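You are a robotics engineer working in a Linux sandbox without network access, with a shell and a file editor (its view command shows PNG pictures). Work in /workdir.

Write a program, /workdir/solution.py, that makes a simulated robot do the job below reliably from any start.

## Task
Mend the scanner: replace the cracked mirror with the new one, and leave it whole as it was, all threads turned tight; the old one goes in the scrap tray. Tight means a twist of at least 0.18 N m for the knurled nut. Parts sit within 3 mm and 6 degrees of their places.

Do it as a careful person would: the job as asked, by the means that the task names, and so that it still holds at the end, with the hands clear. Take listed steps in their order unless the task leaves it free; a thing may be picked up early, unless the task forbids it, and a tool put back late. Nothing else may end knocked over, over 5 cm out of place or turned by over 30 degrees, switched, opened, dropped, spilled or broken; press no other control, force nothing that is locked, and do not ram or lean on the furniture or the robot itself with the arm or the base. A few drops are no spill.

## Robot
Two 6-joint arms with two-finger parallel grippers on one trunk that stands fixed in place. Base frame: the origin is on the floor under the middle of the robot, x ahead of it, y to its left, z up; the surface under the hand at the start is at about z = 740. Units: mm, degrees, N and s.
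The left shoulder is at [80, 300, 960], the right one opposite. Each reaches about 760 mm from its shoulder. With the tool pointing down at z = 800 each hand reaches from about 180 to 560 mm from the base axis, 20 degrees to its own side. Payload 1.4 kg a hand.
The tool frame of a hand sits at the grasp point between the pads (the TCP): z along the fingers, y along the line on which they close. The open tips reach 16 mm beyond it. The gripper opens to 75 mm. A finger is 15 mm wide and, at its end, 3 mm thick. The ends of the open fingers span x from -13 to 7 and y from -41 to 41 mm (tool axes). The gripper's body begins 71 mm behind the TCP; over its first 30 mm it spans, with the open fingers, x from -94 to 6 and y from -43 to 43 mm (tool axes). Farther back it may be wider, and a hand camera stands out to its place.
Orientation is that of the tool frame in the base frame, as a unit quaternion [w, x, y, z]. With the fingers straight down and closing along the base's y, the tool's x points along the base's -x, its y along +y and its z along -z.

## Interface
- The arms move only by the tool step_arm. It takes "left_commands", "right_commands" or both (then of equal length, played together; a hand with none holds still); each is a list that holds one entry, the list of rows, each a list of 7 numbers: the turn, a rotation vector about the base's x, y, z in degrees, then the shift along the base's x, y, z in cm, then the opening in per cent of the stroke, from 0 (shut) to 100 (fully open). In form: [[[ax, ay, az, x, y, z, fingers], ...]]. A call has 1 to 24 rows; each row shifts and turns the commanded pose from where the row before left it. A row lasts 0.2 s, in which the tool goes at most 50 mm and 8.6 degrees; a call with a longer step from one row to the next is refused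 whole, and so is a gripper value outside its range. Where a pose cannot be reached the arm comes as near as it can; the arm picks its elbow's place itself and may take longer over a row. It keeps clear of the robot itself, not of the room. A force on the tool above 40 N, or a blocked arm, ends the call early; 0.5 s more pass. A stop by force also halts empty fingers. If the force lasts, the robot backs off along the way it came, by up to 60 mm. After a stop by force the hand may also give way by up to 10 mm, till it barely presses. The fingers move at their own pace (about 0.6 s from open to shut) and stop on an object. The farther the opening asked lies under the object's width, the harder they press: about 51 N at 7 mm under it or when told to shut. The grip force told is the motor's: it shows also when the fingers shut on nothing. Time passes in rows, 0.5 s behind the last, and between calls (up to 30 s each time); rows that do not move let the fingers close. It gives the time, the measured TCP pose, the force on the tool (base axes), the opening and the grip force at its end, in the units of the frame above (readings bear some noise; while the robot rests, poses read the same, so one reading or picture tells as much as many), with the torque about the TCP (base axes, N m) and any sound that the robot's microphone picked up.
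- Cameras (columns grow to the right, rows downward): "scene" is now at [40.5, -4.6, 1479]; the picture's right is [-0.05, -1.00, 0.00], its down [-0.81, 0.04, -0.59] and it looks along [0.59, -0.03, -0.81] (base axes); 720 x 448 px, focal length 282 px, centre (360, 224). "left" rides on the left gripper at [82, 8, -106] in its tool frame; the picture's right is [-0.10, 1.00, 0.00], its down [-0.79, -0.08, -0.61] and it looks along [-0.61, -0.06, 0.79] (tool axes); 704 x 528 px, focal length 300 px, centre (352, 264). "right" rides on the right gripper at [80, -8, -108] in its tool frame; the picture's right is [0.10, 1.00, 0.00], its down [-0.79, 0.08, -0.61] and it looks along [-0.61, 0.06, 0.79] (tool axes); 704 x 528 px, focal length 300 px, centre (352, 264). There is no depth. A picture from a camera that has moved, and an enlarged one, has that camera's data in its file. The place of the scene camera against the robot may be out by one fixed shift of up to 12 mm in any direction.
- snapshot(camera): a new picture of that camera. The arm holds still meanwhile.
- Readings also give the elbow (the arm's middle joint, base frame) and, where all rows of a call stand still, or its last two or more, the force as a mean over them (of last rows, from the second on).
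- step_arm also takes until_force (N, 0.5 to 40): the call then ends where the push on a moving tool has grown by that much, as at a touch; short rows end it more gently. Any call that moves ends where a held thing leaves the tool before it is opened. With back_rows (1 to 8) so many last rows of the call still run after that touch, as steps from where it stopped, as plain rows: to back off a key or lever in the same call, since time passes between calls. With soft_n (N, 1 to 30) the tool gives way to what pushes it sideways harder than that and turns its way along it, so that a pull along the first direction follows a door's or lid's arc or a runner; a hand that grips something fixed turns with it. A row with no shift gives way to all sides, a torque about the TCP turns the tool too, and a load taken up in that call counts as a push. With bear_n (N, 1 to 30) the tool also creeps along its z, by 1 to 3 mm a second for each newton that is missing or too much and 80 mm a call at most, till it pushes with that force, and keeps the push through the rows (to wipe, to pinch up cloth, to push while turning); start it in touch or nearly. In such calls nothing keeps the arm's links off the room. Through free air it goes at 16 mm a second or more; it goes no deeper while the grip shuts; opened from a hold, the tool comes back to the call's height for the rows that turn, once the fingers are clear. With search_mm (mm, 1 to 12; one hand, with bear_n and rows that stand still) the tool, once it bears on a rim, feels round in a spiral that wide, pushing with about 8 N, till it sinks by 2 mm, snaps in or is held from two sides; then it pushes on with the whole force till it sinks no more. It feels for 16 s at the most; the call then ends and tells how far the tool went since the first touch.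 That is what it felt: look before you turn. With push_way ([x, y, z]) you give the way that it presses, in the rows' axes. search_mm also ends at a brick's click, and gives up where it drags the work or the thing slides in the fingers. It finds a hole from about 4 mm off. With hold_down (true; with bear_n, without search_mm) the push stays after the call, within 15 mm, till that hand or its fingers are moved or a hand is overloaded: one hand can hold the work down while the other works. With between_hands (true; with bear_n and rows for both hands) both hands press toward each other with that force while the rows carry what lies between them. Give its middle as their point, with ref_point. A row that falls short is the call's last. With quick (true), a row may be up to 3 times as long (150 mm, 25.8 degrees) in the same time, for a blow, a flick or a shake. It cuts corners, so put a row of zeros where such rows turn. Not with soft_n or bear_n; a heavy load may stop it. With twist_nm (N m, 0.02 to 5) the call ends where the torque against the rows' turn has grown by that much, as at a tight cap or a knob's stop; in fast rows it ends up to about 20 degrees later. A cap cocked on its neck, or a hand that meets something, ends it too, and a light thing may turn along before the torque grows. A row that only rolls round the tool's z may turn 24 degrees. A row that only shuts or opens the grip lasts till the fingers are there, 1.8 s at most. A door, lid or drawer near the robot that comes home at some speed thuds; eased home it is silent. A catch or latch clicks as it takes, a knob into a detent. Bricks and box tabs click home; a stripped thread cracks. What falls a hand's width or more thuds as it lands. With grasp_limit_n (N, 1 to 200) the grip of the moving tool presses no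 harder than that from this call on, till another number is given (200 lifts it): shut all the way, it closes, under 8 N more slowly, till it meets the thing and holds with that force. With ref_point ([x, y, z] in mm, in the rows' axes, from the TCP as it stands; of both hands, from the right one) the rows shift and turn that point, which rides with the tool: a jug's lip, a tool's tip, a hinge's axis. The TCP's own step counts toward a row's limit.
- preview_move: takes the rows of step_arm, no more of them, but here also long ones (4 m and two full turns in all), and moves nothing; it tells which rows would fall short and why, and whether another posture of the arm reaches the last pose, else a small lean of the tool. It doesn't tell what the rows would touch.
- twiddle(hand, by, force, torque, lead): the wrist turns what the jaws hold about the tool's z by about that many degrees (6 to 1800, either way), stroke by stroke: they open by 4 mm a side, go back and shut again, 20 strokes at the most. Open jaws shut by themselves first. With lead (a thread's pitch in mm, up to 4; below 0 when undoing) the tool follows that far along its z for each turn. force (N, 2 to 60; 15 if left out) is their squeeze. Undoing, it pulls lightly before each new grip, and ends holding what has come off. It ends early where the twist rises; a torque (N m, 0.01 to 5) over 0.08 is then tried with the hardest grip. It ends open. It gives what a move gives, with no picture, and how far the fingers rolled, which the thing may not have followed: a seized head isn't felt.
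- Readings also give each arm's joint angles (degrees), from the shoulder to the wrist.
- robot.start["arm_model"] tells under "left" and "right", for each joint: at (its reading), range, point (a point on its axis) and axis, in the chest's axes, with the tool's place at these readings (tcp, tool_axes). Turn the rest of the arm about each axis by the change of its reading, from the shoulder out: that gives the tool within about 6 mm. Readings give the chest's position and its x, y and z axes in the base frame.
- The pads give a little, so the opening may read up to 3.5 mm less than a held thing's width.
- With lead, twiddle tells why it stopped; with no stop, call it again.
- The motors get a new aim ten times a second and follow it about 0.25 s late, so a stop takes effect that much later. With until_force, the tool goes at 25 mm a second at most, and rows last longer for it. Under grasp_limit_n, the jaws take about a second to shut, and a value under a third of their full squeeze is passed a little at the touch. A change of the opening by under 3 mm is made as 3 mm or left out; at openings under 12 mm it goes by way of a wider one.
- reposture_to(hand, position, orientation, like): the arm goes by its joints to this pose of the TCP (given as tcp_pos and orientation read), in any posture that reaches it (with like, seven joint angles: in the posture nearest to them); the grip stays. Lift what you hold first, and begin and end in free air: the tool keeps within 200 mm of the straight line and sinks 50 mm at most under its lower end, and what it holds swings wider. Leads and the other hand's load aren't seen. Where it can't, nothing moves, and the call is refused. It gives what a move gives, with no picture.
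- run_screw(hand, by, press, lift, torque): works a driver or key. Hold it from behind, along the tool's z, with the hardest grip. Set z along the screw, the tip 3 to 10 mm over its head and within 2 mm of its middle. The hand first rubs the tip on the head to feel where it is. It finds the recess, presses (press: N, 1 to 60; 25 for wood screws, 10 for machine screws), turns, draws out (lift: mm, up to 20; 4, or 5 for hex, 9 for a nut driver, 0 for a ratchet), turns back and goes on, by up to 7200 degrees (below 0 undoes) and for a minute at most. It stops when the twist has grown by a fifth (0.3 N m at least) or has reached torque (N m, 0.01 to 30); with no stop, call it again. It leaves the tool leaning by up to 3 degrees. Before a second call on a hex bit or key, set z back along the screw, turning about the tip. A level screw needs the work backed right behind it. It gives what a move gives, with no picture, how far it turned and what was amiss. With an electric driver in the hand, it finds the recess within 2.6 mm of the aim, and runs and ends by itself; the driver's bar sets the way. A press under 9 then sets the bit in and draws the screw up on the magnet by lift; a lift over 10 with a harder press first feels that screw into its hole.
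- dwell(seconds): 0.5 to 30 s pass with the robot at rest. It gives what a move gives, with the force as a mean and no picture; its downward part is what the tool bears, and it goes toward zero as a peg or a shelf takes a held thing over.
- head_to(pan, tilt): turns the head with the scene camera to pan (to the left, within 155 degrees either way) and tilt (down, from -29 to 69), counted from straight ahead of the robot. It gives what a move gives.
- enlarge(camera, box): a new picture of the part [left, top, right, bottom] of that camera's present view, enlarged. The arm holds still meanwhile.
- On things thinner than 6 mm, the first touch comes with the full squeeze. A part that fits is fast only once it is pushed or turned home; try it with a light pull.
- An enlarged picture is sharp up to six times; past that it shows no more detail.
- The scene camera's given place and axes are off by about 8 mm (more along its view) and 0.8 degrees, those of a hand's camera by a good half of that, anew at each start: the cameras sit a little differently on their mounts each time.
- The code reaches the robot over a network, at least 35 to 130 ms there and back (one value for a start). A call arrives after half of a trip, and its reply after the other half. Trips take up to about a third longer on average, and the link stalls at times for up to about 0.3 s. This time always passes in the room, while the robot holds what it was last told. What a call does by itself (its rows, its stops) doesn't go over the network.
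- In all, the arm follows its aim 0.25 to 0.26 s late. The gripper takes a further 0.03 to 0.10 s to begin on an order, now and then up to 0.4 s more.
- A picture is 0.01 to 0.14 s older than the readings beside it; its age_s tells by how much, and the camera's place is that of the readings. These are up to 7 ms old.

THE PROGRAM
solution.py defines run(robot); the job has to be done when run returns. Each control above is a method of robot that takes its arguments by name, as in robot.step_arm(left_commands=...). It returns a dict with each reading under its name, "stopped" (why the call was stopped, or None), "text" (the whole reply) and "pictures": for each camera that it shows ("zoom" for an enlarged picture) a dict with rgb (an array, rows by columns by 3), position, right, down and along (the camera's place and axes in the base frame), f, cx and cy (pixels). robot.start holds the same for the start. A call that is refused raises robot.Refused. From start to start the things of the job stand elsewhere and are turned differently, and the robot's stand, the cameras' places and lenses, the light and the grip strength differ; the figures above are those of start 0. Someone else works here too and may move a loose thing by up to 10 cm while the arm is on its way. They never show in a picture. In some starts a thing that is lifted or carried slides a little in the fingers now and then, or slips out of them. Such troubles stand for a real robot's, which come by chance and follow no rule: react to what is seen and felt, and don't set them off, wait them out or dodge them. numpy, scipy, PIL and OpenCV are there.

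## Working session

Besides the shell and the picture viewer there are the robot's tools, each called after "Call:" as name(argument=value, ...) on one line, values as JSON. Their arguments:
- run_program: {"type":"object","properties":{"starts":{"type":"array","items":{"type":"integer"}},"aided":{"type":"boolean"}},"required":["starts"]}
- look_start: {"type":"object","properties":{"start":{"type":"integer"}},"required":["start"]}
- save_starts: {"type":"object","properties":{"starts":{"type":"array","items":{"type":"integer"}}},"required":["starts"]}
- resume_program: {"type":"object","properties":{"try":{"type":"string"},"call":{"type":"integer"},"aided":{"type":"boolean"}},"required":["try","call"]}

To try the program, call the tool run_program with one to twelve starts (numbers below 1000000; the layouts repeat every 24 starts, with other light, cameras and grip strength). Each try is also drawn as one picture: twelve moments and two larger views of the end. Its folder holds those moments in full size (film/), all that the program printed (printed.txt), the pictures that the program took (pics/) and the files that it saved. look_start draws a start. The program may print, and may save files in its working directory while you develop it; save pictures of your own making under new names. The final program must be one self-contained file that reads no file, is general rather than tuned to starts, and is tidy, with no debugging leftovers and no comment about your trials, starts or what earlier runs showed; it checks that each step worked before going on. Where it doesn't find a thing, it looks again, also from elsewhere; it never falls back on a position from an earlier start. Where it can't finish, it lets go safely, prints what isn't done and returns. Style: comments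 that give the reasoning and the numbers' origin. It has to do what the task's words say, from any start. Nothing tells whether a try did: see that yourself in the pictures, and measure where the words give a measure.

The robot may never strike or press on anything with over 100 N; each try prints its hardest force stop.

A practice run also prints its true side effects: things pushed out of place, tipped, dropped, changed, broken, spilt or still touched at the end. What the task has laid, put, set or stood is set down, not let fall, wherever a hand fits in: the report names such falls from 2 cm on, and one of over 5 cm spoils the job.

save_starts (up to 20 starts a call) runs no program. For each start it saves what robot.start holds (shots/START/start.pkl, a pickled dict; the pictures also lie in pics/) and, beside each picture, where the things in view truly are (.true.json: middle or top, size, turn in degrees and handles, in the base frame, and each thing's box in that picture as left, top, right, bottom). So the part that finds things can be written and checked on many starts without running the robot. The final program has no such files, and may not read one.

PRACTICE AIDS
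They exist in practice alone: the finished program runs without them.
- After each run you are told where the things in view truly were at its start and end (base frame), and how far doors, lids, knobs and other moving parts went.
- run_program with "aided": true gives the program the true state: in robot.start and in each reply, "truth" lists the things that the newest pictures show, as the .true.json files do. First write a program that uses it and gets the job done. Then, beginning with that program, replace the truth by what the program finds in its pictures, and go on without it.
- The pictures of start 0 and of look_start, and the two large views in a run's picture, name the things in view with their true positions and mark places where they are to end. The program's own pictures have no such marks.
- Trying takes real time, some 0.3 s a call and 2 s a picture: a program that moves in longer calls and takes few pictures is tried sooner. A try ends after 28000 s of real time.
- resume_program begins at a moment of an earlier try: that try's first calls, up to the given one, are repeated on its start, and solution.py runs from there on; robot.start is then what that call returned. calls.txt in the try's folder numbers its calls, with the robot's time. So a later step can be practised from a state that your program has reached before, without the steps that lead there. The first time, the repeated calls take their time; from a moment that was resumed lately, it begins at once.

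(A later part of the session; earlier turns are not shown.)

```bash
cd /workdir && sed -n 481,930p solution.py
```

```text
        return out * np.sin(angle) + up * np.cos(angle)

    pitch = np.arctan2(z @ out, z[2]) % (2 * np.pi)
    shoulder, knuckle = base + SHOULDER * out, wrist - LINK * way(pitch)
    span = knuckle - shoulder
    bend = np.arccos(np.clip((span @ span - UPPER ** 2 - FORE ** 2) / (2 * UPPER * FORE), -1, 1))
    rise = np.arctan2(span @ out, span[2]) - np.arctan2(FORE * np.sin(bend), UPPER + FORE * np.cos(bend))
    roll = np.arctan2(-way(pitch + np.pi / 2) @ T[:3, 1], way(pitch + np.pi / 2) @ T[:3, 0])
    angles = np.degrees([swing, rise, bend, pitch - rise - bend, np.arcsin(z @ across), roll])
    angles += [0, 0, ELBOW_ZERO, -ELBOW_ZERO, 0, 0]
    points = np.array([base, shoulder, shoulder + UPPER * way(rise), knuckle, wrist, wrist])
    return angles, points, np.array([up, across, across, across, way(pitch - np.pi / 2), z])


def joint_room(angles):
    """Degrees to the nearest joint limit (arm_model's ranges). The elbow stays 14 degrees short
    of straight, where the arm could no longer correct along its length."""
    _, rise, elbow, pitch, side, roll = angles
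    return min(118 - rise, 88 + rise, elbow - ELBOW_ZERO - 14, 165 - elbow, 88 - abs(pitch),
               80 - abs(side), 118 - abs(roll))


class Survey:
    """A Kalman filter for where the hands truly are. Its state is the scanner's x, y and yaw and,
    for each arm: six joint offsets, a shift of its base and of its tool, the sag of three joints
    with reach, and a slack (backlash) that fades as the hand travels."""
    # The task gives some millimetres and 2 to 6 degrees in all, most of which lies in the light wrist.
    ARM_SPREAD = np.r_[0.5, 1.0, 1.2, 3.5, 2.5, 1.5, [12.0] * 3, 0.5, 0.3, 1.0, 0.4, 0.4, 0.3]
    SLACK = np.r_[[0.6] * 3, [0.15] * 3]

    def __init__(self):
        spread = np.r_[self.ARM_SPREAD, self.SLACK]
        self.x = np.zeros(3 + 2 * len(spread))
        self.P = np.diag(np.r_[30, 30, 10, spread, spread] ** 2)
        self.block = {"left": np.arange(3, 24), "right": np.arange(24, 45)}
        self.seen_from = {}

    def body(self, x=None):
        x = self.x if x is None else x
        return upright(x[0], x[1], DECK, x[2])

    def loosen_body(self, mm, degrees):
        self.P[:3, :3] += np.diag([mm, mm, degrees]) ** 2

    def kept_slack(self, side, reading):
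        step = gap(self.seen_from.get(side, reading), reading)
        return np.exp(-norm(step[:3]) / 120 - norm(step[3:]) / 60)

    def true_pose(self, arm, reading, x=None):
        e = (self.x if x is None else x)[self.block[arm.side]]
        _, points, axes = posture(arm.base, reading)
        offsets = e[:6].copy()
        offsets[1:4] += e[12:15] * norm((points[4] - points[1:4])[:, :2], axis=1) / (400, 250, 70)
        turns = Rotation.from_rotvec(np.radians(axes * offsets[:, None])).as_matrix()
        T = pose(e[6:9])
        for point, R in zip(points, turns):
            T = T @ pose(point - R @ point, R)
        return moved(T @ reading @ pose(e[9:12]), e[15:] * self.kept_slack(arm.side, reading))

    def update(self, arm, reading, found):
        """Take in a fit of the body in that arm's camera."""
        slack, kept = self.block[arm.side][15:], self.kept_slack(arm.side, reading)
        self.x[slack] *= kept
        self.P[slack] *= kept
        self.P[:, slack] *= kept
        self.P[slack, slack] += self.SLACK ** 2 * max(1 - kept ** 2, 0.3)
        self.seen_from[arm.side] = reading

        def miss(x):
            seen = inv(self.true_pose(arm, reading, x) @ arm.mount) @ self.body(x)
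            return gap(np.eye(4), inv(found.T) @ seen)

        noise = np.linalg.inv(found.information + 1e-4 * np.eye(6)) * 2 + np.diag([0.1] * 3 + [0.08] * 3) ** 2
        x, H = self.x.copy(), np.zeros((6, len(self.x)))
        for _ in range(2):
            here = miss(x)
            for i in np.r_[0:3, self.block[arm.side]]:
                H[:, i] = (miss(x + 0.01 * np.eye(len(x))[i]) - here) / 0.01
            innovation = -here - H @ (self.x - x)
            S = H @ self.P @ H.T + noise
            # Far beyond chance: the scanner has been moved, or the joints' offsets were too sure.
            if innovation @ np.linalg.solve(S, innovation) > 25:
                self.loosen_body(norm(innovation[:3]) + 1, norm(innovation[3:]) + 0.5)
                joints = self.block[arm.side][:6]
                self.P[joints, joints] += (self.ARM_SPREAD[:6] / 5) ** 2
                S = H @ self.P @ H.T + noise
            gain = self.P @ H.T @ np.linalg.inv(S)
            x = self.x + gain @ innovation
        self.x, self.P = x, self.P - gain @ S @ gain.T


class Arm:
    """One arm, moved by true poses of its tool."""

    def __init__(self, robot, side, survey):
        self.robot, self.side, self.survey = robot, side, survey
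        self.sign = 1 if side == "left" else -1
        shoulder = robot.start["arm_model"][side]["point"]
        self.base = np.array(robot.start["chest position"]) + [shoulder[0][0], shoulder[0][1], shoulder[1][2]]
        # The camera's nominal place in the tool frame (task description) and its turn as first told.
        self.take(robot.start)
        told = Picture(robot.start["pictures"][side]).told
        self.nominal = pose((80, 8 * self.sign, -108), (inv(self.reading) @ told)[:3, :3])
        self.mount, self.calibrated, self.views = self.nominal, False, 0
        self.opening = self.width
        self.aim = self.reading   # the commanded pose, which the robot doesn't tell; None when lost track of
        self.margin = 0.0         # degrees of the joints' ranges that are given up after falling short
        self.at_rest = True

    def take(self, reply):
        w, x, y, z = reply[self.side + "_orientation"]
        self.reading = pose(reply[self.side + "_tcp_pos"], Rotation.from_quat([x, y, z, w]).as_matrix())
        self.width = reply[self.side + "_gripper_width"]
        self.force = np.array(reply.get(self.side + "_mean force", reply[self.side + "_wrist_force"]))
        self.torque = np.array(reply[self.side + "_ft_torque"])
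        self.reply = reply
        return reply

    @property
    def tool(self):
        return self.survey.true_pose(self, self.reading)

    def reading_for(self, T, rounds=3):
        reading = T
        for _ in range(rounds):
            reading = reading @ inv(self.survey.true_pose(self, reading)) @ T
        return reading

    def play(self, steps, openings=None, **options):
        """Send steps (shift, turn) of the commanded pose, 24 a call; stop with the first call that stops."""
        openings = [self.opening] * len(steps) if openings is None else openings
        rows = [[*map(float, step[3:]), *map(float, step[:3] / 10), float(np.clip(mm / 0.75, 0, 100))]
                for step, mm in zip(steps, openings)]
        self.opening, self.at_rest = openings[-1], False
        options = {name: value for name, value in options.items() if value is not None}
        for i in range(0, len(rows), 24):
            reply = self.take(self.robot.step_arm(**{self.side + "_commands": [rows[i:i + 24]]}, **options))
            stopped = reply["stopped"] or "out of reach" in reply["text"]
            if "out of reach" in reply["text"]:
                self.margin = min(self.margin + 2, 6)
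            lost = stopped or self.aim is None or "bear_n" in options
            self.aim = None if lost else reduce(moved, steps[i:i + 24], self.aim)
            if stopped:
                return False
        return True

    def lagging(self):
        """The pose from which to count the next steps. Counting from the reading makes up for what
        friction leaves; but only so far, lest the command runs away from a hand that is held up."""
        lead = np.zeros(6) if self.aim is None else gap(self.reading, self.aim)
        excess = [v * max(0, 1 - most / max(norm(v), 1e-9)) for v, most in ((lead[:3], 9), (lead[3:], 3))]
        return moved(self.reading, np.concatenate(excess))

    def steps_along(self, poses, mm=30, degrees=7):
        """Steps from the present reading through true poses, none longer than mm or degrees."""
        steps, here, last = [], self.tool, self.lagging()
        for goal in poses:
            way = gap(here, goal)
            n = int(np.ceil(max(norm(way[:3]) / mm, norm(way[3:]) / degrees, 1e-6)))
            for k in range(1, n + 1):
                reading = self.reading_for(moved(here, way * k / n))
                steps.append(gap(last, reading))
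                last = reading
            here = goal
        if len(steps) > 2:   # ease in and out, or the soft arm swings
            steps = [steps[0] / 3, steps[0] * 2 / 3, *steps[1:-1], steps[-1] * 2 / 3, steps[-1] / 3]
        return steps

    def move(self, *poses, mm=30, degrees=7, **options):
        done = self.play(self.steps_along(poses, mm, degrees), **options)
        if done and self.aim is None:   # in free air the tool rests within 3.5 mm of its command
            self.aim = self.reading
        return done

    def settle(self, T, within, tries=3):
        """Friction leaves the tool a millimetre or two off its command: correct that by the readings."""
        for _ in range(tries):
            miss = gap(self.tool, T)
            if norm(miss[:2]) < within and abs(miss[2]) < 1.5 * within and norm(miss[3:]) < within:
                return
            self.play([step * 0.4 for step in self.steps_along([T], 15, 5) for _ in range(2)] + [np.zeros(6)])
        if norm(gap(self.tool, T)[:3]) > 4:
            self.margin = min(self.margin + 2, 6)
            raise Trouble(f"the {self.side} hand falls short of its place")

    def rest(self):
        """A stretched arm swings on by some millimetres after a move, which its motors don't show."""
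        if not self.at_rest:
            self.take(self.robot.dwell(seconds=0.5))
        self.at_rest = True

    def grip(self, mm):
        self.play([np.zeros(6)] * 3, [mm] * 3)

    def sink(self, mm, push):
        """Go down by about this much, or a few millimetres more, but only till the load bears with
        that push. Free of it, the tool creeps 1.5 mm a call for each newton."""
        floor = self.tool[2, 3] - mm
        while True:
            z = self.tool[2, 3]
            rows = int(np.clip((z - floor) / 2, 0, 7))
            self.play([np.r_[0, 0, -1.2, 0, 0, 0]] * rows + [np.zeros(6)] * 6, bear_n=push, push_way=[0, 0, -1])
            if z - self.tool[2, 3] < 0.6 * push + 1.2 * rows or self.tool[2, 3] < floor - 6:
                return

    def feel_in(self):
        """Feel round on a rim till the load drops into its hole."""
        self.play([np.zeros(6)] * 2, bear_n=6, push_way=[0, 0, -1], search_mm=3)

    @property
    def camera(self):
        return self.tool @ self.mount

    def picture(self, points=None, span=130):
        """A hand picture, enlarged round these points (tool frame) if given. Its camera's pose is
        also the freshest and finest reading of the tool."""
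        self.rest()
        if points is None:
            picture = Picture(self.robot.snapshot(camera=self.side)["pictures"][self.side])
        else:
            picture = enlarged(self.robot, self.side, apply(inv(self.mount), points), span)
        self.reading = picture.told @ inv(self.nominal)
        return picture

    def calibrate(self):
        """Find how the camera truly sits on its mount, from the outline of the open fingers."""
        picture = self.picture(box((8, -30), (-50, 50), (22, -30)))
        found = search(picture, lambda T: finger_edges(picture, T, self.width), inv(self.nominal),
                       [4] * 3 + [0.3] * 3, 12, lifts=range(-12, 13, 2))
        if found.share > 0.7:
            self.mount, self.calibrated = inv(found.T), True
        return self.calibrated


def enlarged(robot, camera, points, span=130, rim=12):
    """The part of a camera's view that holds these points (camera frame), at least 'span' mm wide."""
    lens = robot.start["pictures"][camera]
    size = np.array(lens["rgb"].shape[1::-1])
    pixels = lens["f"] * points[:, :2] / np.maximum(points[:, 2:], 20) + [lens["cx"], lens["cy"]]
    low, high = np.clip(pixels.min(0) - rim, 0, size), np.clip(pixels.max(0) + rim, 0, size)
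    least = lens["f"] * span / max(points[:, 2].mean(), 20) / size[0]
    half = size / 2 * np.clip(max(*(high - low) / size, least), 0.25, 1)
    middle = np.clip((low + high) / 2, half, size - half)
    corners = [int(round(v)) for v in np.r_[middle - half, middle + half]]
    return Picture(robot.enlarge(camera=camera, box=corners)["pictures"]["zoom"])


# ---------------------------------------------------------------- planning grips and paths

def block(top, r=0.0, x=0.0, y=0.0, hx=0.0, hy=0.0):
    """An obstacle seen from above: a rectangle of half sizes hx, hy, grown by r, that reaches up to
    'top'. The hand always comes from above, so what lies under an overhang doesn't matter."""
    return [x, y, top, 0.0, hx, hy, r]


def blocks_at(blocks, T):
    blocks = np.array(blocks, float)
    blocks[:, :3] = apply(upright(*T[:3, 3], yaw_of(T)), blocks[:, :3])
    blocks[:, 3] += np.radians(yaw_of(T))
    return blocks


def distances(points, blocks):
    """Level and upward distance of each point from each block."""
    x, y, top, yaw, hx, hy, r = blocks.T
    dx, dy, c, s = points[:, :1] - x, points[:, 1:2] - y, np.cos(yaw), np.sin(yaw)
    level = np.hypot(np.maximum(abs(dx * c + dy * s) - hx, 0), np.maximum(abs(dy * c - dx * s) - hy, 0)) - r
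    return np.maximum(level, 0), np.maximum(points[:, 2:] - top, 0)


def finger_points():
    """Points round a finger's cross-sections, closer together than a stud is thick."""
    points = []
    for z in np.r_[15.5:-48:-4, -52:-72:-9]:
        back = np.interp(-z, [-15.5, -7.1, 32.4, 71], [4, -11.6, -47, -84])
        thick = np.interp(-z, [-15.5, 12.7, 31, 71], [3, 7.6, 15, 26])
        xs, ys = np.linspace(back, 6, 2 + int((6 - back) / 5)), np.linspace(0, thick, 2 + int(thick / 5))
        points += [box(xs, (0, thick), (z,)), box((back, 6), ys, (z,))]
    return np.unique(np.vstack(points), axis=0)


FINGER_POINTS = finger_points()
# The gripper's body, the motor behind it, and the camera with its bracket.
HAND_POINTS = np.vstack([box(np.linspace(-94, 6, 9), np.linspace(-58, 58, 9), (-71,)),
                         box((-94, -44, 6), (-58, 0, 58), (-86, -101)),
                         turned([(40, z) for z in (-125, -150, -175, -200)], -44, n=10),
                         box((66, 86, 106), (-26, 0, 26), (-96, -120, -144)),
                         box((25, 45), (-14, 14), (-112, -140))])


# The trunk, seen from above. The robot refuses to bring a hand within 130 mm of it.
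TRUNK = np.array([block(920, hx=40, hy=360)])


def fingers(width):
    half = FINGER_POINTS + [0, width / 2, 0]
    return np.vstack([half, half * [1, -1, 1]])


def hand_room(T, width, blocks):
    """How freely the hand stands, where 1 is enough: 3 mm beside and 1.5 mm under the fingers, and
    10 mm round the rest of it, which a tilt of the hand moves farther."""
    level, up = distances(apply(T, fingers(width)), blocks)
    return min(np.hypot(level / 3, up / 1.5).min(), np.hypot(*distances(apply(T, HAND_POINTS), blocks)).min() / 10)


def bearing(arm, p):
    return np.degrees(np.arctan2(p[1] - arm.base[1], p[0] - arm.base[0]))


def arm_room(arm, T):
    """As hand_room, for the joints: 1 is 4 degrees from the nearest limit. A joint meets its hard
    stop by its true angle, so its offset counts too, with half as much again for its play."""
    angles = posture(arm.base, arm.reading_for(T, 1))[0]
    offsets = arm.survey.x[arm.survey.block[arm.side][:6]]
    trunk = np.hypot(*distances(apply(T, HAND_POINTS), TRUNK)).min()
    return (min(joint_room(angles), joint_room(angles + 1.5 * offsets), (trunk - 110) / 5) - arm.margin) / 4


PINCH = np.array([-1.5, 0.0, 8.0])   # the middle of the pads' wedge-shaped ends, in the tool frame
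LEANS = range(10, 46, 5)             # a leant hand reaches farther; past 45 its camera meets the table
YAWS = range(0, 360, 10)
PLAY = 12.0                          # how much wider than a part the fingers open to pass it
SAFE = 886.0                         # over the scanner's top (870), wherever it may have been moved to


def pinching(p, yaw, lean):
    """The tool pose that has the pads' ends at p."""
    return tool_pose(p, yaw, lean) @ pose(-PINCH)


def over(T, hang):
    """T raised till what hangs that far below it is at the safe height."""
    return raised(T, max(0, SAFE + hang - T[2, 3]))


def eased(arm, T):
    """T, or where that is near a limit of the arm, T leant about the fingertips: each degree brings the
    wrist 3 mm nearer. With the elbow almost straight, its friction alone reads as 40 N and stops any move."""
    across, tips = rot([0, 0, bearing(arm, T[:3, 3])])[:, 1], pose(apply(T, PINCH))
    leant = (tips @ pose(R=rot(across * -degrees)) @ inv(tips) @ T for degrees in (2, 4, 6, 8))
    return T if arm_room(arm, T) > 1 else max([T, *leant], key=lambda P: min(arm_room(arm, P), 1.5))


def way_room(arm, part, G):
    """The joints' least room at a grip and on the ways to it, with and without the part."""
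    return min(arm_room(arm, T) for T in (G, over(G, part.radius + 10), part.clear_of(G), over(part.clear_of(G), 33)))


def grip_merits(arms, part, T, blocks):
    """How well each arm holds a part at T, by lean and by the hand's yaw against the part's: over
    0 where there is room enough, and best with a slight lean and an unrolled wrist."""
    p = T[:3, 3]
    merits = np.full((len(arms), len(LEANS), len(YAWS)), -9.0)
    for (i, arm), (j, lean), (k, yaw) in product(*map(enumerate, (arms, LEANS, YAWS))):
        roll = abs(wrap(yaw_of(T) + yaw - bearing(arm, p)))
        if roll < 115 and norm(p[:2] - arm.base[:2]) < 700:
            G = part.grip(T, yaw, lean)
            room = min(arm_room(arm, G), arm_room(arm, over(G, part.pinch + 8)))
            if room > 0:
                room = min(room, hand_room(G, part.width + PLAY, blocks), 1.6)
            merits[i, j, k] = room - 1 + (room >= 1) * (0.5 - abs(lean - 15) / 120 - roll / 600)
    return merits


def common_grip(here, there, turns):
    """The best grip that serves at both ends, for a goal that may be turned by any of 'turns'.
    The lean is the same at both, so the part stays upright. Gives merit, arm, lean, yaw, turn."""
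    both = np.array([np.minimum(here, np.roll(there, -turn // 10, 2)) for turn in turns])
    both[0] += 0.15 * (both[0] > 0)   # rather the way round that it was
    n, i, j, k = np.unravel_index(both.argmax(), both.shape)
    return both.max(), i, LEANS[j], YAWS[k], turns[n]


def widest_sweep(arm, p, width, blocks):
    """The lean and the ends of the longest stroke with which a hand can turn a nut pinched at p."""
    best = (0, 0, 0, 0)
    for lean in LEANS:
        first = None
        for yaw in bearing(arm, p) + np.arange(-100, 101, 10):
            G = pinching(p, yaw, lean)
            if min(arm_room(arm, G), arm_room(arm, over(G, 20))) < 1 or hand_room(G, width, blocks) < 1:
                first = None
                continue
            first = yaw if first is None else first
            best = max(best, ((yaw - first) * (1 - abs(lean - 15) / 100), lean, first, yaw))
    return best[1:]


def crossing(arm, start, goal, height, extra_lean):
    """Poses from over 'start' to over 'goal', swung round the arm's base no lower than 'height'.
    The hand's yaw is counted from the arm's bearing, so the wrist never rolls through its stop."""
    ends = []
    for T in (start, goal):
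        turn = bearing(arm, T[:3, 3])
        ends.append([turn, norm(T[:2, 3] - arm.base[:2]), max(T[2, 3], height), wrap(yaw_of(T) - turn), lean_of(T)])
    first, last = np.array(ends)
    n = 1 + int(max(norm(goal[:2, 3] - start[:2, 3]) / 30, abs(last - first)[3:].max() / 7.5))
    poses = [raised(start, first[2] - start[2, 3])]
    for s in np.arange(1, n) / n:
        turn, reach, z, yaw, lean = first + (last - first) * s
        x, y = arm.base[:2] + reach * np.array([np.cos(np.radians(turn)), np.sin(np.radians(turn))])
        poses.append(tool_pose((x, y, z), turn + yaw, lean + extra_lean * np.sin(np.pi * s)))
    return poses + [raised(goal, last[2] - goal[2, 3])]


def route(arm, goal, blocks, hang):
    """The lowest free crossing to over 'goal' that keeps the fingers or their load at a safe height.
    An arm that is already at a limit may stay as near to it on its way out."""
    least = min(0, arm_room(arm, arm.tool) - 0.2)
    for height, extra_lean in product(np.arange(SAFE + hang, 1030, 15), (0, 12, 24)):
        poses = [eased(arm, T) for T in crossing(arm, arm.tool, goal, height, extra_lean)]
        if all(arm_room(arm, T) > least and hand_room(T, arm.opening, blocks) > 1 for T in poses[1:-1]):
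            return poses
    return None


# ---------------------------------------------------------------- the things, and keeping track of them

class Part:
    """A loose thing. T is its pose in the frame of what it is on: "table" (the world), "scanner"
    or an arm. It is held 'pinch' above its foot, where it is 'width' across; on its way into its
    seat it meets the first guide 'guide' above it. 'turns' are the yaws at which it looks alike.
    'rests' are the other ways in which it can lie (tilt, spin); it is then held 'waist' up its axis."""

    def __init__(self, name, model, blocks, turns=YAWS, width=0, pinch=0, seat=(0, 0, 0), guide=0, rests=(), waist=0):
        self.name, self.seat, self.guide, self.rests, self.waist = name, pose(seat), guide, [(0, 0), *rests], waist
        self.on, self.T = "scanner", self.seat
        self.astray = False   # it has fallen, or wasn't found where it belongs
        self.standing = model, blocks, turns, width, pinch
        self.lay(0, 0)

    def lay(self, tilt, spin):
        """A part that has fallen over is dealt with as an upright thing of another shape: spun about
        its axis and tipped about y, with the place where it is held over the origin."""
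        self.model, self.blocks, self.turns, self.width, self.pinch = self.standing
        self.points, self.lie, self.tipped = np.vstack([solid.points for solid in self.model]), np.eye(4), tilt > 0
        if self.tipped:
            # On its back, the laser head offers only the rim of its plate.
            waist, self.width = (4, 59.4) if self.model is HEAD and tilt == 180 else (self.waist, self.width)
            lie = pose(R=rot([0, tilt, 0]) @ rot([0, 0, spin])) @ pose((0, 0, -waist))
            self.pinch = -apply(lie, self.points)[:, 2].min()
            self.lie, self.turns = raised(lie, self.pinch), self.turns if tilt == 180 else (0,)
            self.model = [Solid(apply(self.lie, solid.points), solid.colour, solid.traced) for solid in self.model]
            self.points = apply(self.lie, self.points)
        self.height, self.radius = self.points[:, 2].max(), norm(self.points[:, :2], axis=1).max()
        if self.tipped:
            self.blocks = [block(self.height, self.radius)]

    def lay_at(self, T):
```

```bash
cd /workdir && sed -n 931,1380p solution.py
```

```text
        """Take it as lying on the table with its standing shape at T."""
        tilt, yaw, spin = tilt_of(T), *np.degrees(np.arctan2([T[1, 2], T[2, 1]], [T[0, 2], -T[2, 0]]))
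        if not 7 < tilt < 160:
            tilt, yaw, spin = 180 * (tilt > 90), yaw_of(T), 0
        self.lay(tilt, spin)
        self.on, self.T = "table", upright(*(T @ inv(self.lie))[:3, 3], yaw)

    def surroundings(self, rim):
        r = self.radius + rim
        return box((-r, r), (-r, r), (-3, self.height + 3))

    def yaws_to_search(self):
        """Yaws that turn its outline by a few millimetres each, up to where it looks alike again."""
        return range(0, 360 // len(self.turns), 20 if self.radius < 30 else 10)

    def yaw_spread(self, degrees):
        """How far a fit may turn it. A picture can't tell a round part's yaw, so that is kept as reckoned."""
        return degrees if len(self.turns) <= 2 else 0.05

    def grip(self, T, yaw, lean):
        """The tool pose that holds it at T, with the fingertips 2 mm above its foot at least."""
        G = pinching(apply(T, (0, 0, self.pinch)), yaw_of(T) + yaw, lean)
        return raised(G, max(0, T[2, 3] + 2 - apply(G, FINGER)[:, 2].min()))

    def clear_of(self, G, share=1.0):
        """A grip drawn back clear of it: straight up, or along the fingers, which a tipped part may overhang."""
        return G @ pose((0, 0, -60 * share)) if self.tipped else raised(G, (self.height - self.pinch + 22) * share)


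BODY_BLOCKS = ([block(0, hx=67.5, hy=42.5), block(4.7, 32.6), block(18, 4)]
               + [block(top, r, x) for top, r in ((52, 5), (74, 3)) for x in (-POST, POST)])
# The share of an outline that a picture must bear out; clutter bears out up to half of one by chance.
# Less will do to confirm a part where it is expected, as the knurl and the clear window show only two thirds.
FOUND, CONFIRMED = 0.62, 0.52


class Bench:
    """What is known of the table, and the ways of looking at it."""

    def __init__(self, robot):
        self.robot, self.survey = robot, Survey()
        self.arms = [Arm(robot, side, self.survey) for side in ("right", "left")]
        self.busy = self.arms[0]   # the arm that is over the table; the other waits aside
        # Grips lie low enough for the pads' ends and high enough for the fingers to clear the scanner.
        # The rests follow from the shapes. Window and shield are alike at both ends.
        self.nuts = [Part("nut", NUT, [block(15, 13.4)], width=26.6, pinch=12, seat=(x, 0, 60), guide=14,
                          rests=[(180, 0), (90, 0), (36, 0)], waist=9.8) for x in (POST, -POST)]
        plate = [block(8, 29.7), block(8, 21, hx=26), block(8, 11.7, hx=POST)]
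        self.head = Part("laser head", HEAD, plate + [block(32, 16)], turns=(0, 180), width=32, pinch=20,
                         seat=(0, 0, 52), guide=22, rests=[(180, 0), (122, 80), (122, 100)], waist=25)
        self.window = Part("window", WINDOW, [block(52, 28)], width=56, pinch=36, guide=18, rests=[(90, 0)], waist=26)
        self.shield = Part("light shield", SHIELD, [block(18, 23.5)], width=47, pinch=16, guide=48,
                           rests=[(90, 0)], waist=9)
        self.old, self.new = (Part(name, MIRROR, [block(3, 19.5), block(48, 15)], turns=(0,), width=30, pinch=16,
                                   guide=18, rests=[(138, 90)] + [(98, spin) for spin in range(0, 360, 45)], waist=19)
                              for name in ("cracked mirror", "new mirror"))
        walls = [block(30, 1.5, x, hy=54) for x in (-64, 64)] + [block(30, 1.5, y=y, hx=64) for y in (-54, 54)]
        self.tray = Part("scrap tray", TRAY, walls, turns=(0, 180))
        self.parts = []    # those that have been found
        self.strangers, self.map = np.zeros((0, 7)), None

    def place(self, part):
        if part.on == "table":
            return part.T
        return (self.survey.body() if part.on == "scanner" else part.on.tool) @ part.T

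    def load(self, arm):
        return next((part for part in self.parts if part.on is arm), None)

    def holds(self, arm, part):
        """The pads give, so the opening reads a millimetre or two under the width of what they hold."""
        return abs(arm.width - part.width + 1) < 3

    def besides(self, part):
        """The other parts, as far as it is known where they are."""
        return [other for other in self.parts if other is not part and not other.astray]

    def blocks(self, without=None, floor=TABLE):
        """All obstacles but one part, the table first."""
        standing = [part for part in self.besides(without) if part.on not in self.arms]
        return np.vstack([block(floor, 5000), self.strangers, blocks_at(BODY_BLOCKS, self.survey.body())]
                         + [blocks_at(part.blocks, self.place(part)) for part in standing])

    def scenery(self, arm, parts, body=True):
        """The solids that may hide a thing from that arm's camera, with their poses in its frame."""
        things = [(TRAY_WALLS if part is self.tray else part.model, self.place(part)) for part in parts]
        things += [(hand_solids(arm.width, 1.5), arm.tool)] + [(BODY, self.survey.body())] * body
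        to_camera = inv(arm.camera)
        return [(solid, to_camera @ T) for model, T in things for solid in model]

    # ---- moving about

    def hang(self, arm):
        """How far the fingers or their load reach below the tool. A tipped load is turned on the
        way, and a part that is astray may lie on top of the scanner."""
        part = self.load(arm)
        if part is None:
            return 18.0 + 15 * any(other.astray for other in self.parts)
        points = apply(self.place(part), part.points) - arm.tool[:3, 3]
        return max(18.0, norm(points, axis=1).max() if part.tipped else -points[:, 2].min())

    def go(self, arm, *poses, **options):
        if not arm.move(*poses, **options):
            raise Trouble(f"the {arm.side} hand was stopped: {arm.reply['stopped'] or 'out of reach'}")

    def travel(self, arm, goal):
        """Straight up, and across to over 'goal'."""
        poses = route(arm, goal, self.blocks(), self.hang(arm))
        if poses is None:
            raise Trouble(f"the {arm.side} hand finds no free way")
        if poses[0][2, 3] - arm.tool[2, 3] > 5:
            self.go(arm, poses[0], mm=20)
        self.go(arm, *poses[1:], eased(arm, over(goal, self.hang(arm))), mm=35, degrees=8)

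    def stand_aside(self, arm):
        """Beside the trunk, where the arm hides nothing from the head and meets no other arm."""
        way = 65 * arm.sign
        self.travel(arm, tool_pose([*apply(upright(*arm.base, way), (260, 0, 0))[:2], 990], way, 0))

    def viewpoints(self, arm, p, turns=(0, 45, -45, 85, -85)):
        """Travel to poses that point the fingers at p from different sides, yielding at each."""
        blocks = self.blocks()
        for turn in turns:
            for back, lean in product(range(130, 340, 30), (15, 25, 35, 45)):
                T = tool_pose(p, bearing(arm, p) + turn, lean) @ pose((0, 0, -back))
                if T[2, 3] > SAFE + self.hang(arm) and arm_room(arm, T) > 1 and hand_room(T, 75, blocks) > 3:
                    self.travel(arm, T)
                    yield
                    break

    def employ(self, arm):
        """Hand the table over to that arm. On its first turn it finds its camera's mount and then
        the errors of its joints, by looking at the scanner from several sides."""
        if self.busy is not arm:
            self.stand_aside(self.busy)
        self.busy = arm
        if arm.views < 3:
            arm.opening = 75
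            for _ in self.viewpoints(arm, apply(self.survey.body(), (0, 0, 14)), (0, 45, 85, 20, -45, -85, -20)):
                if (arm.calibrated or arm.calibrate()) and self.sight_body(arm, arm.views == 0):
                    arm.views += 1
        if arm.views < 3:
            raise Trouble(f"the {arm.side} hand doesn't see the scanner")

    # ---- looking

    def overview(self):
        """Find the scanner, the tray and the new mirror by their colours in the head's picture."""
        for arm in self.arms:
            self.stand_aside(arm)
        self.parts = self.nuts + [self.head, self.window, self.shield, self.old]
        for pan in (-10, -35, 15):
            self.robot.head_to(pan=pan, tilt=53)
            told = Picture(self.robot.snapshot(camera="scene")["pictures"]["scene"]).told
            picture = enlarged(self.robot, "scene", apply(inv(told), box((250, 760), (-680, 420), (TABLE,))))
            seen = self.spot_body(TableMap(picture, told), told)
            if seen is not None:
                break
        else:
            raise Trouble("the scanner is nowhere to be seen")
        self.survey.x[:3] = [*seen[:2, 3], yaw_of(seen)]
        self.chart(TableMap(picture, told), [(self.stack(), seen)])
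        self.employ(max(self.arms, key=self.fitness))
        # The hand has now measured the scanner too, which puts the head's picture right.
        self.map = TableMap(picture, self.survey.body() @ inv(seen) @ told)
        self.chart(self.map, [(self.stack(), self.survey.body())])
        for part, hue, height in ((self.tray, "red", 10), (self.new, "blue", 15)):
            self.discover(part, hue, height)

    def stack(self):
        """Points of the whole scanner, in its own frame."""
        on_top = [apply(part.seat, part.points) for part in self.nuts + [self.head]]
        return np.vstack([solid.points for solid in BODY] + on_top)

    def chart(self, table, things):
        """Note as obstacles all that the map shows besides these things, the tray and the new mirror."""
        known = [table.shadow(apply(T, points), 15) for points, T in things]
        for hue, part, height in (("red", self.tray, 10), ("blue", self.new, 15)):
            known += [table.shadow(part.surroundings(0) + [*xy, TABLE], 15) for xy in table.patches(hue, height)[:1]]
        self.strangers = table.strangers(np.any(known, 0))

    def spot_body(self, table, told):
        """The scanner's pose as the head's camera sees it: a yellow patch that has the body's outline."""
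        for xy in table.patches("yellow", 45):
            guess = inv(told) @ upright(*xy, DECK)
            picture = enlarged(self.robot, "scene", apply(guess, box((-100, 100), (-100, 100), (-50, 90))))
            found = search(picture, self.body_outline(picture, []), guess, [10] * 3 + [1, 1, 10], 49,
                           range(0, 180, 10), (-15, 0, 15))
            if found.share > 0.5:
                return levelled(told @ found.T)
        return None

    def discover(self, part, hue, height):
        """Go and see the patches of a part's hue: those in the head's picture, then any that the
        hand's camera shows from round the scanner."""
        def confirmed(table):
            for xy in table.patches(hue, height):
                part.on, part.T = "table", upright(*xy, TABLE)
                if self.find(self.busy, part, True):
                    self.parts.append(part)
                    return True
            return False

        if confirmed(self.map):
            return
        for offset in ((120, 0), (60, -180), (60, 200), (-80, 0)):
            for _ in self.viewpoints(self.busy, self.survey.body()[:3, 3] + [*offset, 0], (60, -60)):
                if confirmed(TableMap(self.busy.picture(), self.busy.camera)):
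                    return
        raise Trouble(f"the {part.name} is nowhere to be seen")

    def fitness(self, arm):
        """The shorter of the strokes with which that arm can turn the two nuts."""
        return min(high - low for _, low, high in (self.sweep(arm, nut) for nut in self.nuts))

    def sweep(self, arm, nut):
        p = apply(self.survey.body() @ nut.seat, (0, 0, nut.pinch))
        return widest_sweep(arm, p, nut.width + PLAY, self.blocks(nut))

    def body_outline(self, picture, others):
        """From over the far nut the body is nearly out of view. The laser head then stands in for it,
        though it has a millimetre of play on the studs."""
        def edges_at(T):
            def seated(but=None):
                return [(solid, T @ part.T) for part in self.besides(but) if part.on == "scanner"
                        for solid in part.model]

            edges = body_edges(picture, BODY, T, others + seated())
            if len(edges[0]) < 60 and self.head.on == "scanner":
                hiding = others + seated(self.head) + [(solid, T) for solid in BODY]
                more = visible_edges(picture, HEAD, T @ self.head.T, hiding)
                edges = [np.vstack(pair) for pair in zip(edges, more)]
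            return edges

        return edges_at

    def fit_body(self, arm, lost=False):
        """The scanner's Fit in that arm's camera, or None. If it isn't where it was, search the whole view."""
        def attempt(T, zoom, *ranges):
            picture = arm.picture(apply(arm.mount @ T, box((-77, 77), (-52, 52), (-46, 20))) if zoom else None)
            others = self.scenery(arm, [part for part in self.parts if part.on is arm], False)
            return search(picture, self.body_outline(picture, others), T, *ranges)

        arm.rest()
        expected, near = inv(arm.camera) @ self.survey.body(), ([5] * 3 + [2] * 3, 8)
        found = Fit(expected) if lost else attempt(expected, True, *near)
        if found.share < FOUND + 0.08 or found.count < 35:
            rough = attempt(expected, False, [20] * 3 + [5] * 3, 110, range(-40, 41, 10), (-15, 0, 15))
            found = attempt(rough.T, True, *near)
            # The corners look alike, so one of them seen alone isn't enough to take the scanner as moved.
            # If the wide picture confirms it where it was, only the laser head's play has spoilt the close one.
            if min(rough.merit, found.merit) < 0.72:
                return rough if rough.merit > 0.8 and norm(gap(expected, rough.T)[:3]) < 3 else None
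        return found

    def sight_body(self, arm, lost=False):
        """Measure the scanner, and with it the arm, from where the hand is."""
        found = self.fit_body(arm, lost)
        if found is not None:
            self.survey.update(arm, arm.reading, found)
        return found is not None

    def view(self, arm, part, T, rim):
        """A picture of the surroundings of a part at T, and a function for its outline in it.
        A nut is enlarged less, or its knurl would break up that outline."""
        picture = arm.picture(apply(inv(arm.tool) @ T, part.surroundings(rim)), 200 if part in self.nuts else 130)
        others = self.scenery(arm, [], False) if part.on is arm else self.scenery(arm, self.besides(part))
        return picture, lambda T: visible_edges(picture, part.model, T, others)

    def vacant(self, part, camera):
        """A test of poses in a camera's frame: not where a part stands that might be taken for this
        one, and not in the side of the scanner or the tray, whose lettering might be."""
        taken = [self.place(other)[:3, 3] for other in self.besides(part)
                 if other.name == part.name or other.on == "table" and self.tray not in (part, other)]
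        walls = np.vstack([blocks_at(BODY_BLOCKS[:1], self.survey.body())]
                          + [blocks_at(other.blocks, other.T) for other in self.besides(part) if other is self.tray])

        def test(T):
            p = (camera @ T)[None, :3, 3]
            inside = (distances(p, walls)[0] < 0.4 * part.width) & (walls[:, 2] > p[0, 2] + 15)
            return not inside.any() and all(norm(p - q) > 22 for q in taken)

        return test

    def sight(self, arm, part, lost=False):
        """Measure a part that stands on the table, from where the hand is. Whoever moves it, moves
        it by 100 mm at most."""
        def attempt(reach, turns):
            tilt = 0.3 if not part.tipped and part.T[2, 3] < TABLE + 15 else 3
            spread = [4, 4, 2, tilt, tilt, part.yaw_spread(10)]
            found = search(*self.view(arm, part, part.T, reach), inv(arm.camera) @ part.T, spread,
                           reach, turns, allowed=self.vacant(part, arm.camera))
            T = levelled(arm.camera @ found.T)
            expected = part.tipped or norm(gap(part.T, T)[:3]) < 5
            if found.share < (CONFIRMED if expected else FOUND) or found.count < 25:
                return False
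            part.T = T
            return True

        if not lost and attempt(10, (0,)):
            return True
        return attempt(120, part.yaws_to_search()) and attempt(10, part.yaws_to_search())

    def examine(self, part, p, reach, lifts=(0,)):
        """Look round p from three sides for a part, however it lies. The best fit of each rest in each
        view is put to all views. Gives, the best first: a score of the points for and against, the
        share of the outline that two views bear out, and the pose of the part's standing shape."""
        part.lay(0, 0)
        views = [(*self.view(self.busy, part, pose(p), reach + 10), self.busy.camera)
                 for _ in islice(self.viewpoints(self.busy, p), 3)]
        guesses = []
        for rest, (picture, edges_at, camera) in product(part.rests, views * (len(views) > 1)):
            part.lay(*rest)
            found = search(picture, edges_at, inv(camera) @ pose(p), [4, 4, 3, 4, 4, 10], reach,
                           part.yaws_to_search(), lifts, allowed=self.vacant(part, camera))
            fits = [fit(*view[:2], inv(view[2]) @ camera @ found.T, [2] * 6, (4, 3, 3)) for view in views]
            score = sum(one.count * (2 - 0.8 / one.share) for one in fits if one.count > 10)
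            share = sorted(one.share * (one.count > 10) for one in fits)[-2]
            guesses.append((score, share, camera @ found.T @ part.lie))
        return sorted(guesses, key=lambda guess: -guess[0])

    def uncover(self, part, p, reach, lifts):
        """From afar a small part shows where it is but not how it lies, so each likely place gets a
        close look. A score of 50 there takes some 30 agreeing points in each view."""
        visited = []
        for _, share, T in self.examine(part, p, reach, lifts):
            part.lay_at(T)
            if share > 0.35 and len(visited) < 2 and all(norm(part.T[:3, 3] - q) > 20 for q in visited):
                visited.append(part.T[:3, 3])
                for score, share, T in self.examine(part, visited[-1], 15)[:1]:
                    if score > 50 and share > 0.5:
                        part.lay_at(T)
                        return True
        return False

    def hunt(self, part):
        """Search for a part that has fallen, outward from where it was last known: at all heights on
        the scanner, and on the table in tiles that overlap."""
        last, part.astray = self.place(part)[:3, 3] * [1, 1, 0], True
        table = self.map.place(np.argwhere(self.map.room() > 20))
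        areas = [(p, 120, (0,)) for p in last + grid((800, 200), (800, 200), (0, 1)) + [0, 0, TABLE]
                 if norm(table - p, axis=1).min() < 100]
        areas.append((self.survey.body()[:3, 3], 75, range(0, 85, 12)))
        for p, reach, lifts in sorted(areas, key=lambda area: norm((area[0] - last)[:2])):
            arm = min(self.arms, key=lambda arm: norm((p - arm.base)[:2]) - 200 * (arm is self.busy))
            if norm((p - arm.base)[:2]) < 750:
                with suppress(Trouble):   # a place that the hand can't get to mustn't end the search
                    self.employ(arm)
                    if self.uncover(part, p, reach, lifts):
                        break
        else:
            part.T = pose(last)
            raise Lost(f"the {part.name} is nowhere to be seen")
        part.astray, T = False, inv(self.survey.body()) @ part.T
        if not part.tipped and norm((T - part.seat)[:2, 3]) < 4 and T[2, 3] > part.seat[2, 3] - 4:
            part.on, part.T = "scanner", upright(*part.seat[:2, 3], max(T[2, 3], part.seat[2, 3]), yaw_of(T))
        for other in self.besides(part):   # it may have pushed its neighbours
            if other.on == part.on == "table" and norm((other.T - part.T)[:2, 3]) < other.radius + part.radius + 20:
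                self.find(self.busy, other)

    def find(self, arm, part, lost=False):
        """Look at a part on the table, or at the scanner for a part on it, from one side after another."""
        for _ in self.viewpoints(arm, apply(self.place(part), (0, 0, part.height / 2))):
            if self.sight(arm, part, lost) if part.on == "table" else self.sight_body(arm):
                return True
        return False

    def sight_seated(self, arm, part, spread, turns=(0,), lifts=(0,)):
        """The pose of a part on the scanner in the scanner's frame, or None. To be called right
        after sight_body, so that the errors of the arm cancel."""
        found = search(*self.view(arm, part, self.place(part), 8), inv(arm.camera) @ self.place(part),
                       spread, 0, turns, lifts)
        seen = found.share > CONFIRMED and found.count > 20
        return inv(self.survey.body()) @ arm.camera @ found.T if seen else None

    def sight_held(self, arm, part):
        """Measure how a part sits between the pads. It can slide along them and tip about the line
        on which they close, but hardly otherwise. The fingers' opening already shows that it is
        there, so a poorer fit will do than elsewhere. Tells if it was seen."""
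        if not self.holds(arm, part):
            raise Trouble(f"the {part.name} isn't in the fingers")
        up = part.T[:3, 2] * [1, 0, 1] / norm(part.T[:3, 2] * [1, 0, 1])
        pads = pose(PINCH, np.c_[np.cross([0, 1, 0], up), [0, 1, 0], up])
        inner = inv(pads) @ part.T
        picture, edges_at = self.view(arm, part, self.place(part), 10)

        def attempt(*ranges):
            spread = [2, 0.7, 2, 0.7, 1.5, part.yaw_spread(1)]   # seen sideways, a mirror's yaw errs by more
            return search(picture, lambda T: edges_at(T @ inner), inv(arm.mount) @ pads, spread, *ranges, axis=1)

        found, slid = attempt(2), attempt(12, range(-18, 19, 3))
        if slid.merit > found.merit + 0.05:
            found = slid
        if found.share < CONFIRMED:
            slid = attempt(24, range(-60, 61, 4))
            found = slid if slid.merit > found.merit + 0.1 else found
        seen = found.share > CONFIRMED - 0.1
        if seen:
            part.T = arm.mount @ found.T @ inner
        return seen


# ---------------------------------------------------------------- the job

SQUEEZE = 5.5     # an opening this far under a part's width grips it with 35 N (7 mm give the full 51 N)
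THREAD = 6.0      # a nut runs this far on its stud, at 1 mm a turn, and then rests on the thread's start
SNUG = 0.27       # the twist asked of the torque stop: half as much again as the task's 0.18 N m
TIGHT = 0.36      # the twist to be read, friction (0.1 at most) included; at 0.5 the scanner turns on the table
# Where to aim, one after another, when a part misses its guides. A stud's tip has 1.9 mm of play in its hole.
HOPS = [(0, 0), (-1.3, 0), (1.3, 0), (0, 1.3), (0, -1.3), (-1.6, 1.6), (1.6, -1.6), (-1.6, -1.6), (1.6, 1.6)]


class Job(Bench):

    # ---- choosing grips and places

    def merits(self, part, T):
        """The merits of all grips on a part at T, among the things as they now stand."""
        merits = grip_merits(self.arms, part, T, self.blocks(part, min(TABLE, T[2, 3])))
        # Over a post, a camera that looks away from the scanner's middle sees little of it.
        out = (inv(T) @ self.survey.body())[:2, 3] / -POST
        away = np.maximum(out @ [np.cos(np.radians(YAWS)), np.sin(np.radians(YAWS))], 0) * (norm(out) < 1.1)
        return merits * np.where(merits > 0, 1 - 0.8 * away, 1)

    def preferred(self, merits):
        """A change of arms takes long, so the busy one is kept while it has room enough."""
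        return merits * np.where(merits > 0, [[[1 if arm is self.busy else 0.3]] for arm in self.arms], 1)

    def free(self, part, points):
        """Which places on the table are free for a part. The room round them is for the fingers; the
        new mirror gets more, since a hand may have to lean far to take it."""
        keep = distances(points, self.blocks(part)[1:])[0].min(1) > part.radius + 45
        for other, room in ((self.new, 110), (self.tray, 100)):
            if other is not part and other.on == "table":
                keep &= norm(points - other.T[:3, 3], axis=1) > part.radius + room
        return keep

    def spots(self, part, *near):
        """Free places on the table, the handiest first."""
        points = self.map.place(np.argwhere(self.map.room()[::5, ::5] > part.radius + 25) * 5)
        points = points[self.free(part, points)]
        # What slips from the fingers may roll on, so it had better not be carried toward the table's edge.
        cost = 2 * np.maximum(110 - self.map.inland()[tuple(self.map.cell(points).T)], 0)
        for T in near:
            arm = self.busy if len(near) == 1 else min(self.arms, key=lambda arm: norm(T[:3, 3] - arm.base))
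            reach = norm((points - arm.base)[:, :2], axis=1)   # a hand has most room 290 to 430 mm from its base
            cost = cost + norm(points - T[:3, 3], axis=1) + 5 * np.maximum(abs(reach - 360) - 70, 0)
        while np.isfinite(cost).any():
            p = points[cost.argmin()]
            cost[norm(points - p, axis=1) < 40] = np.inf
```

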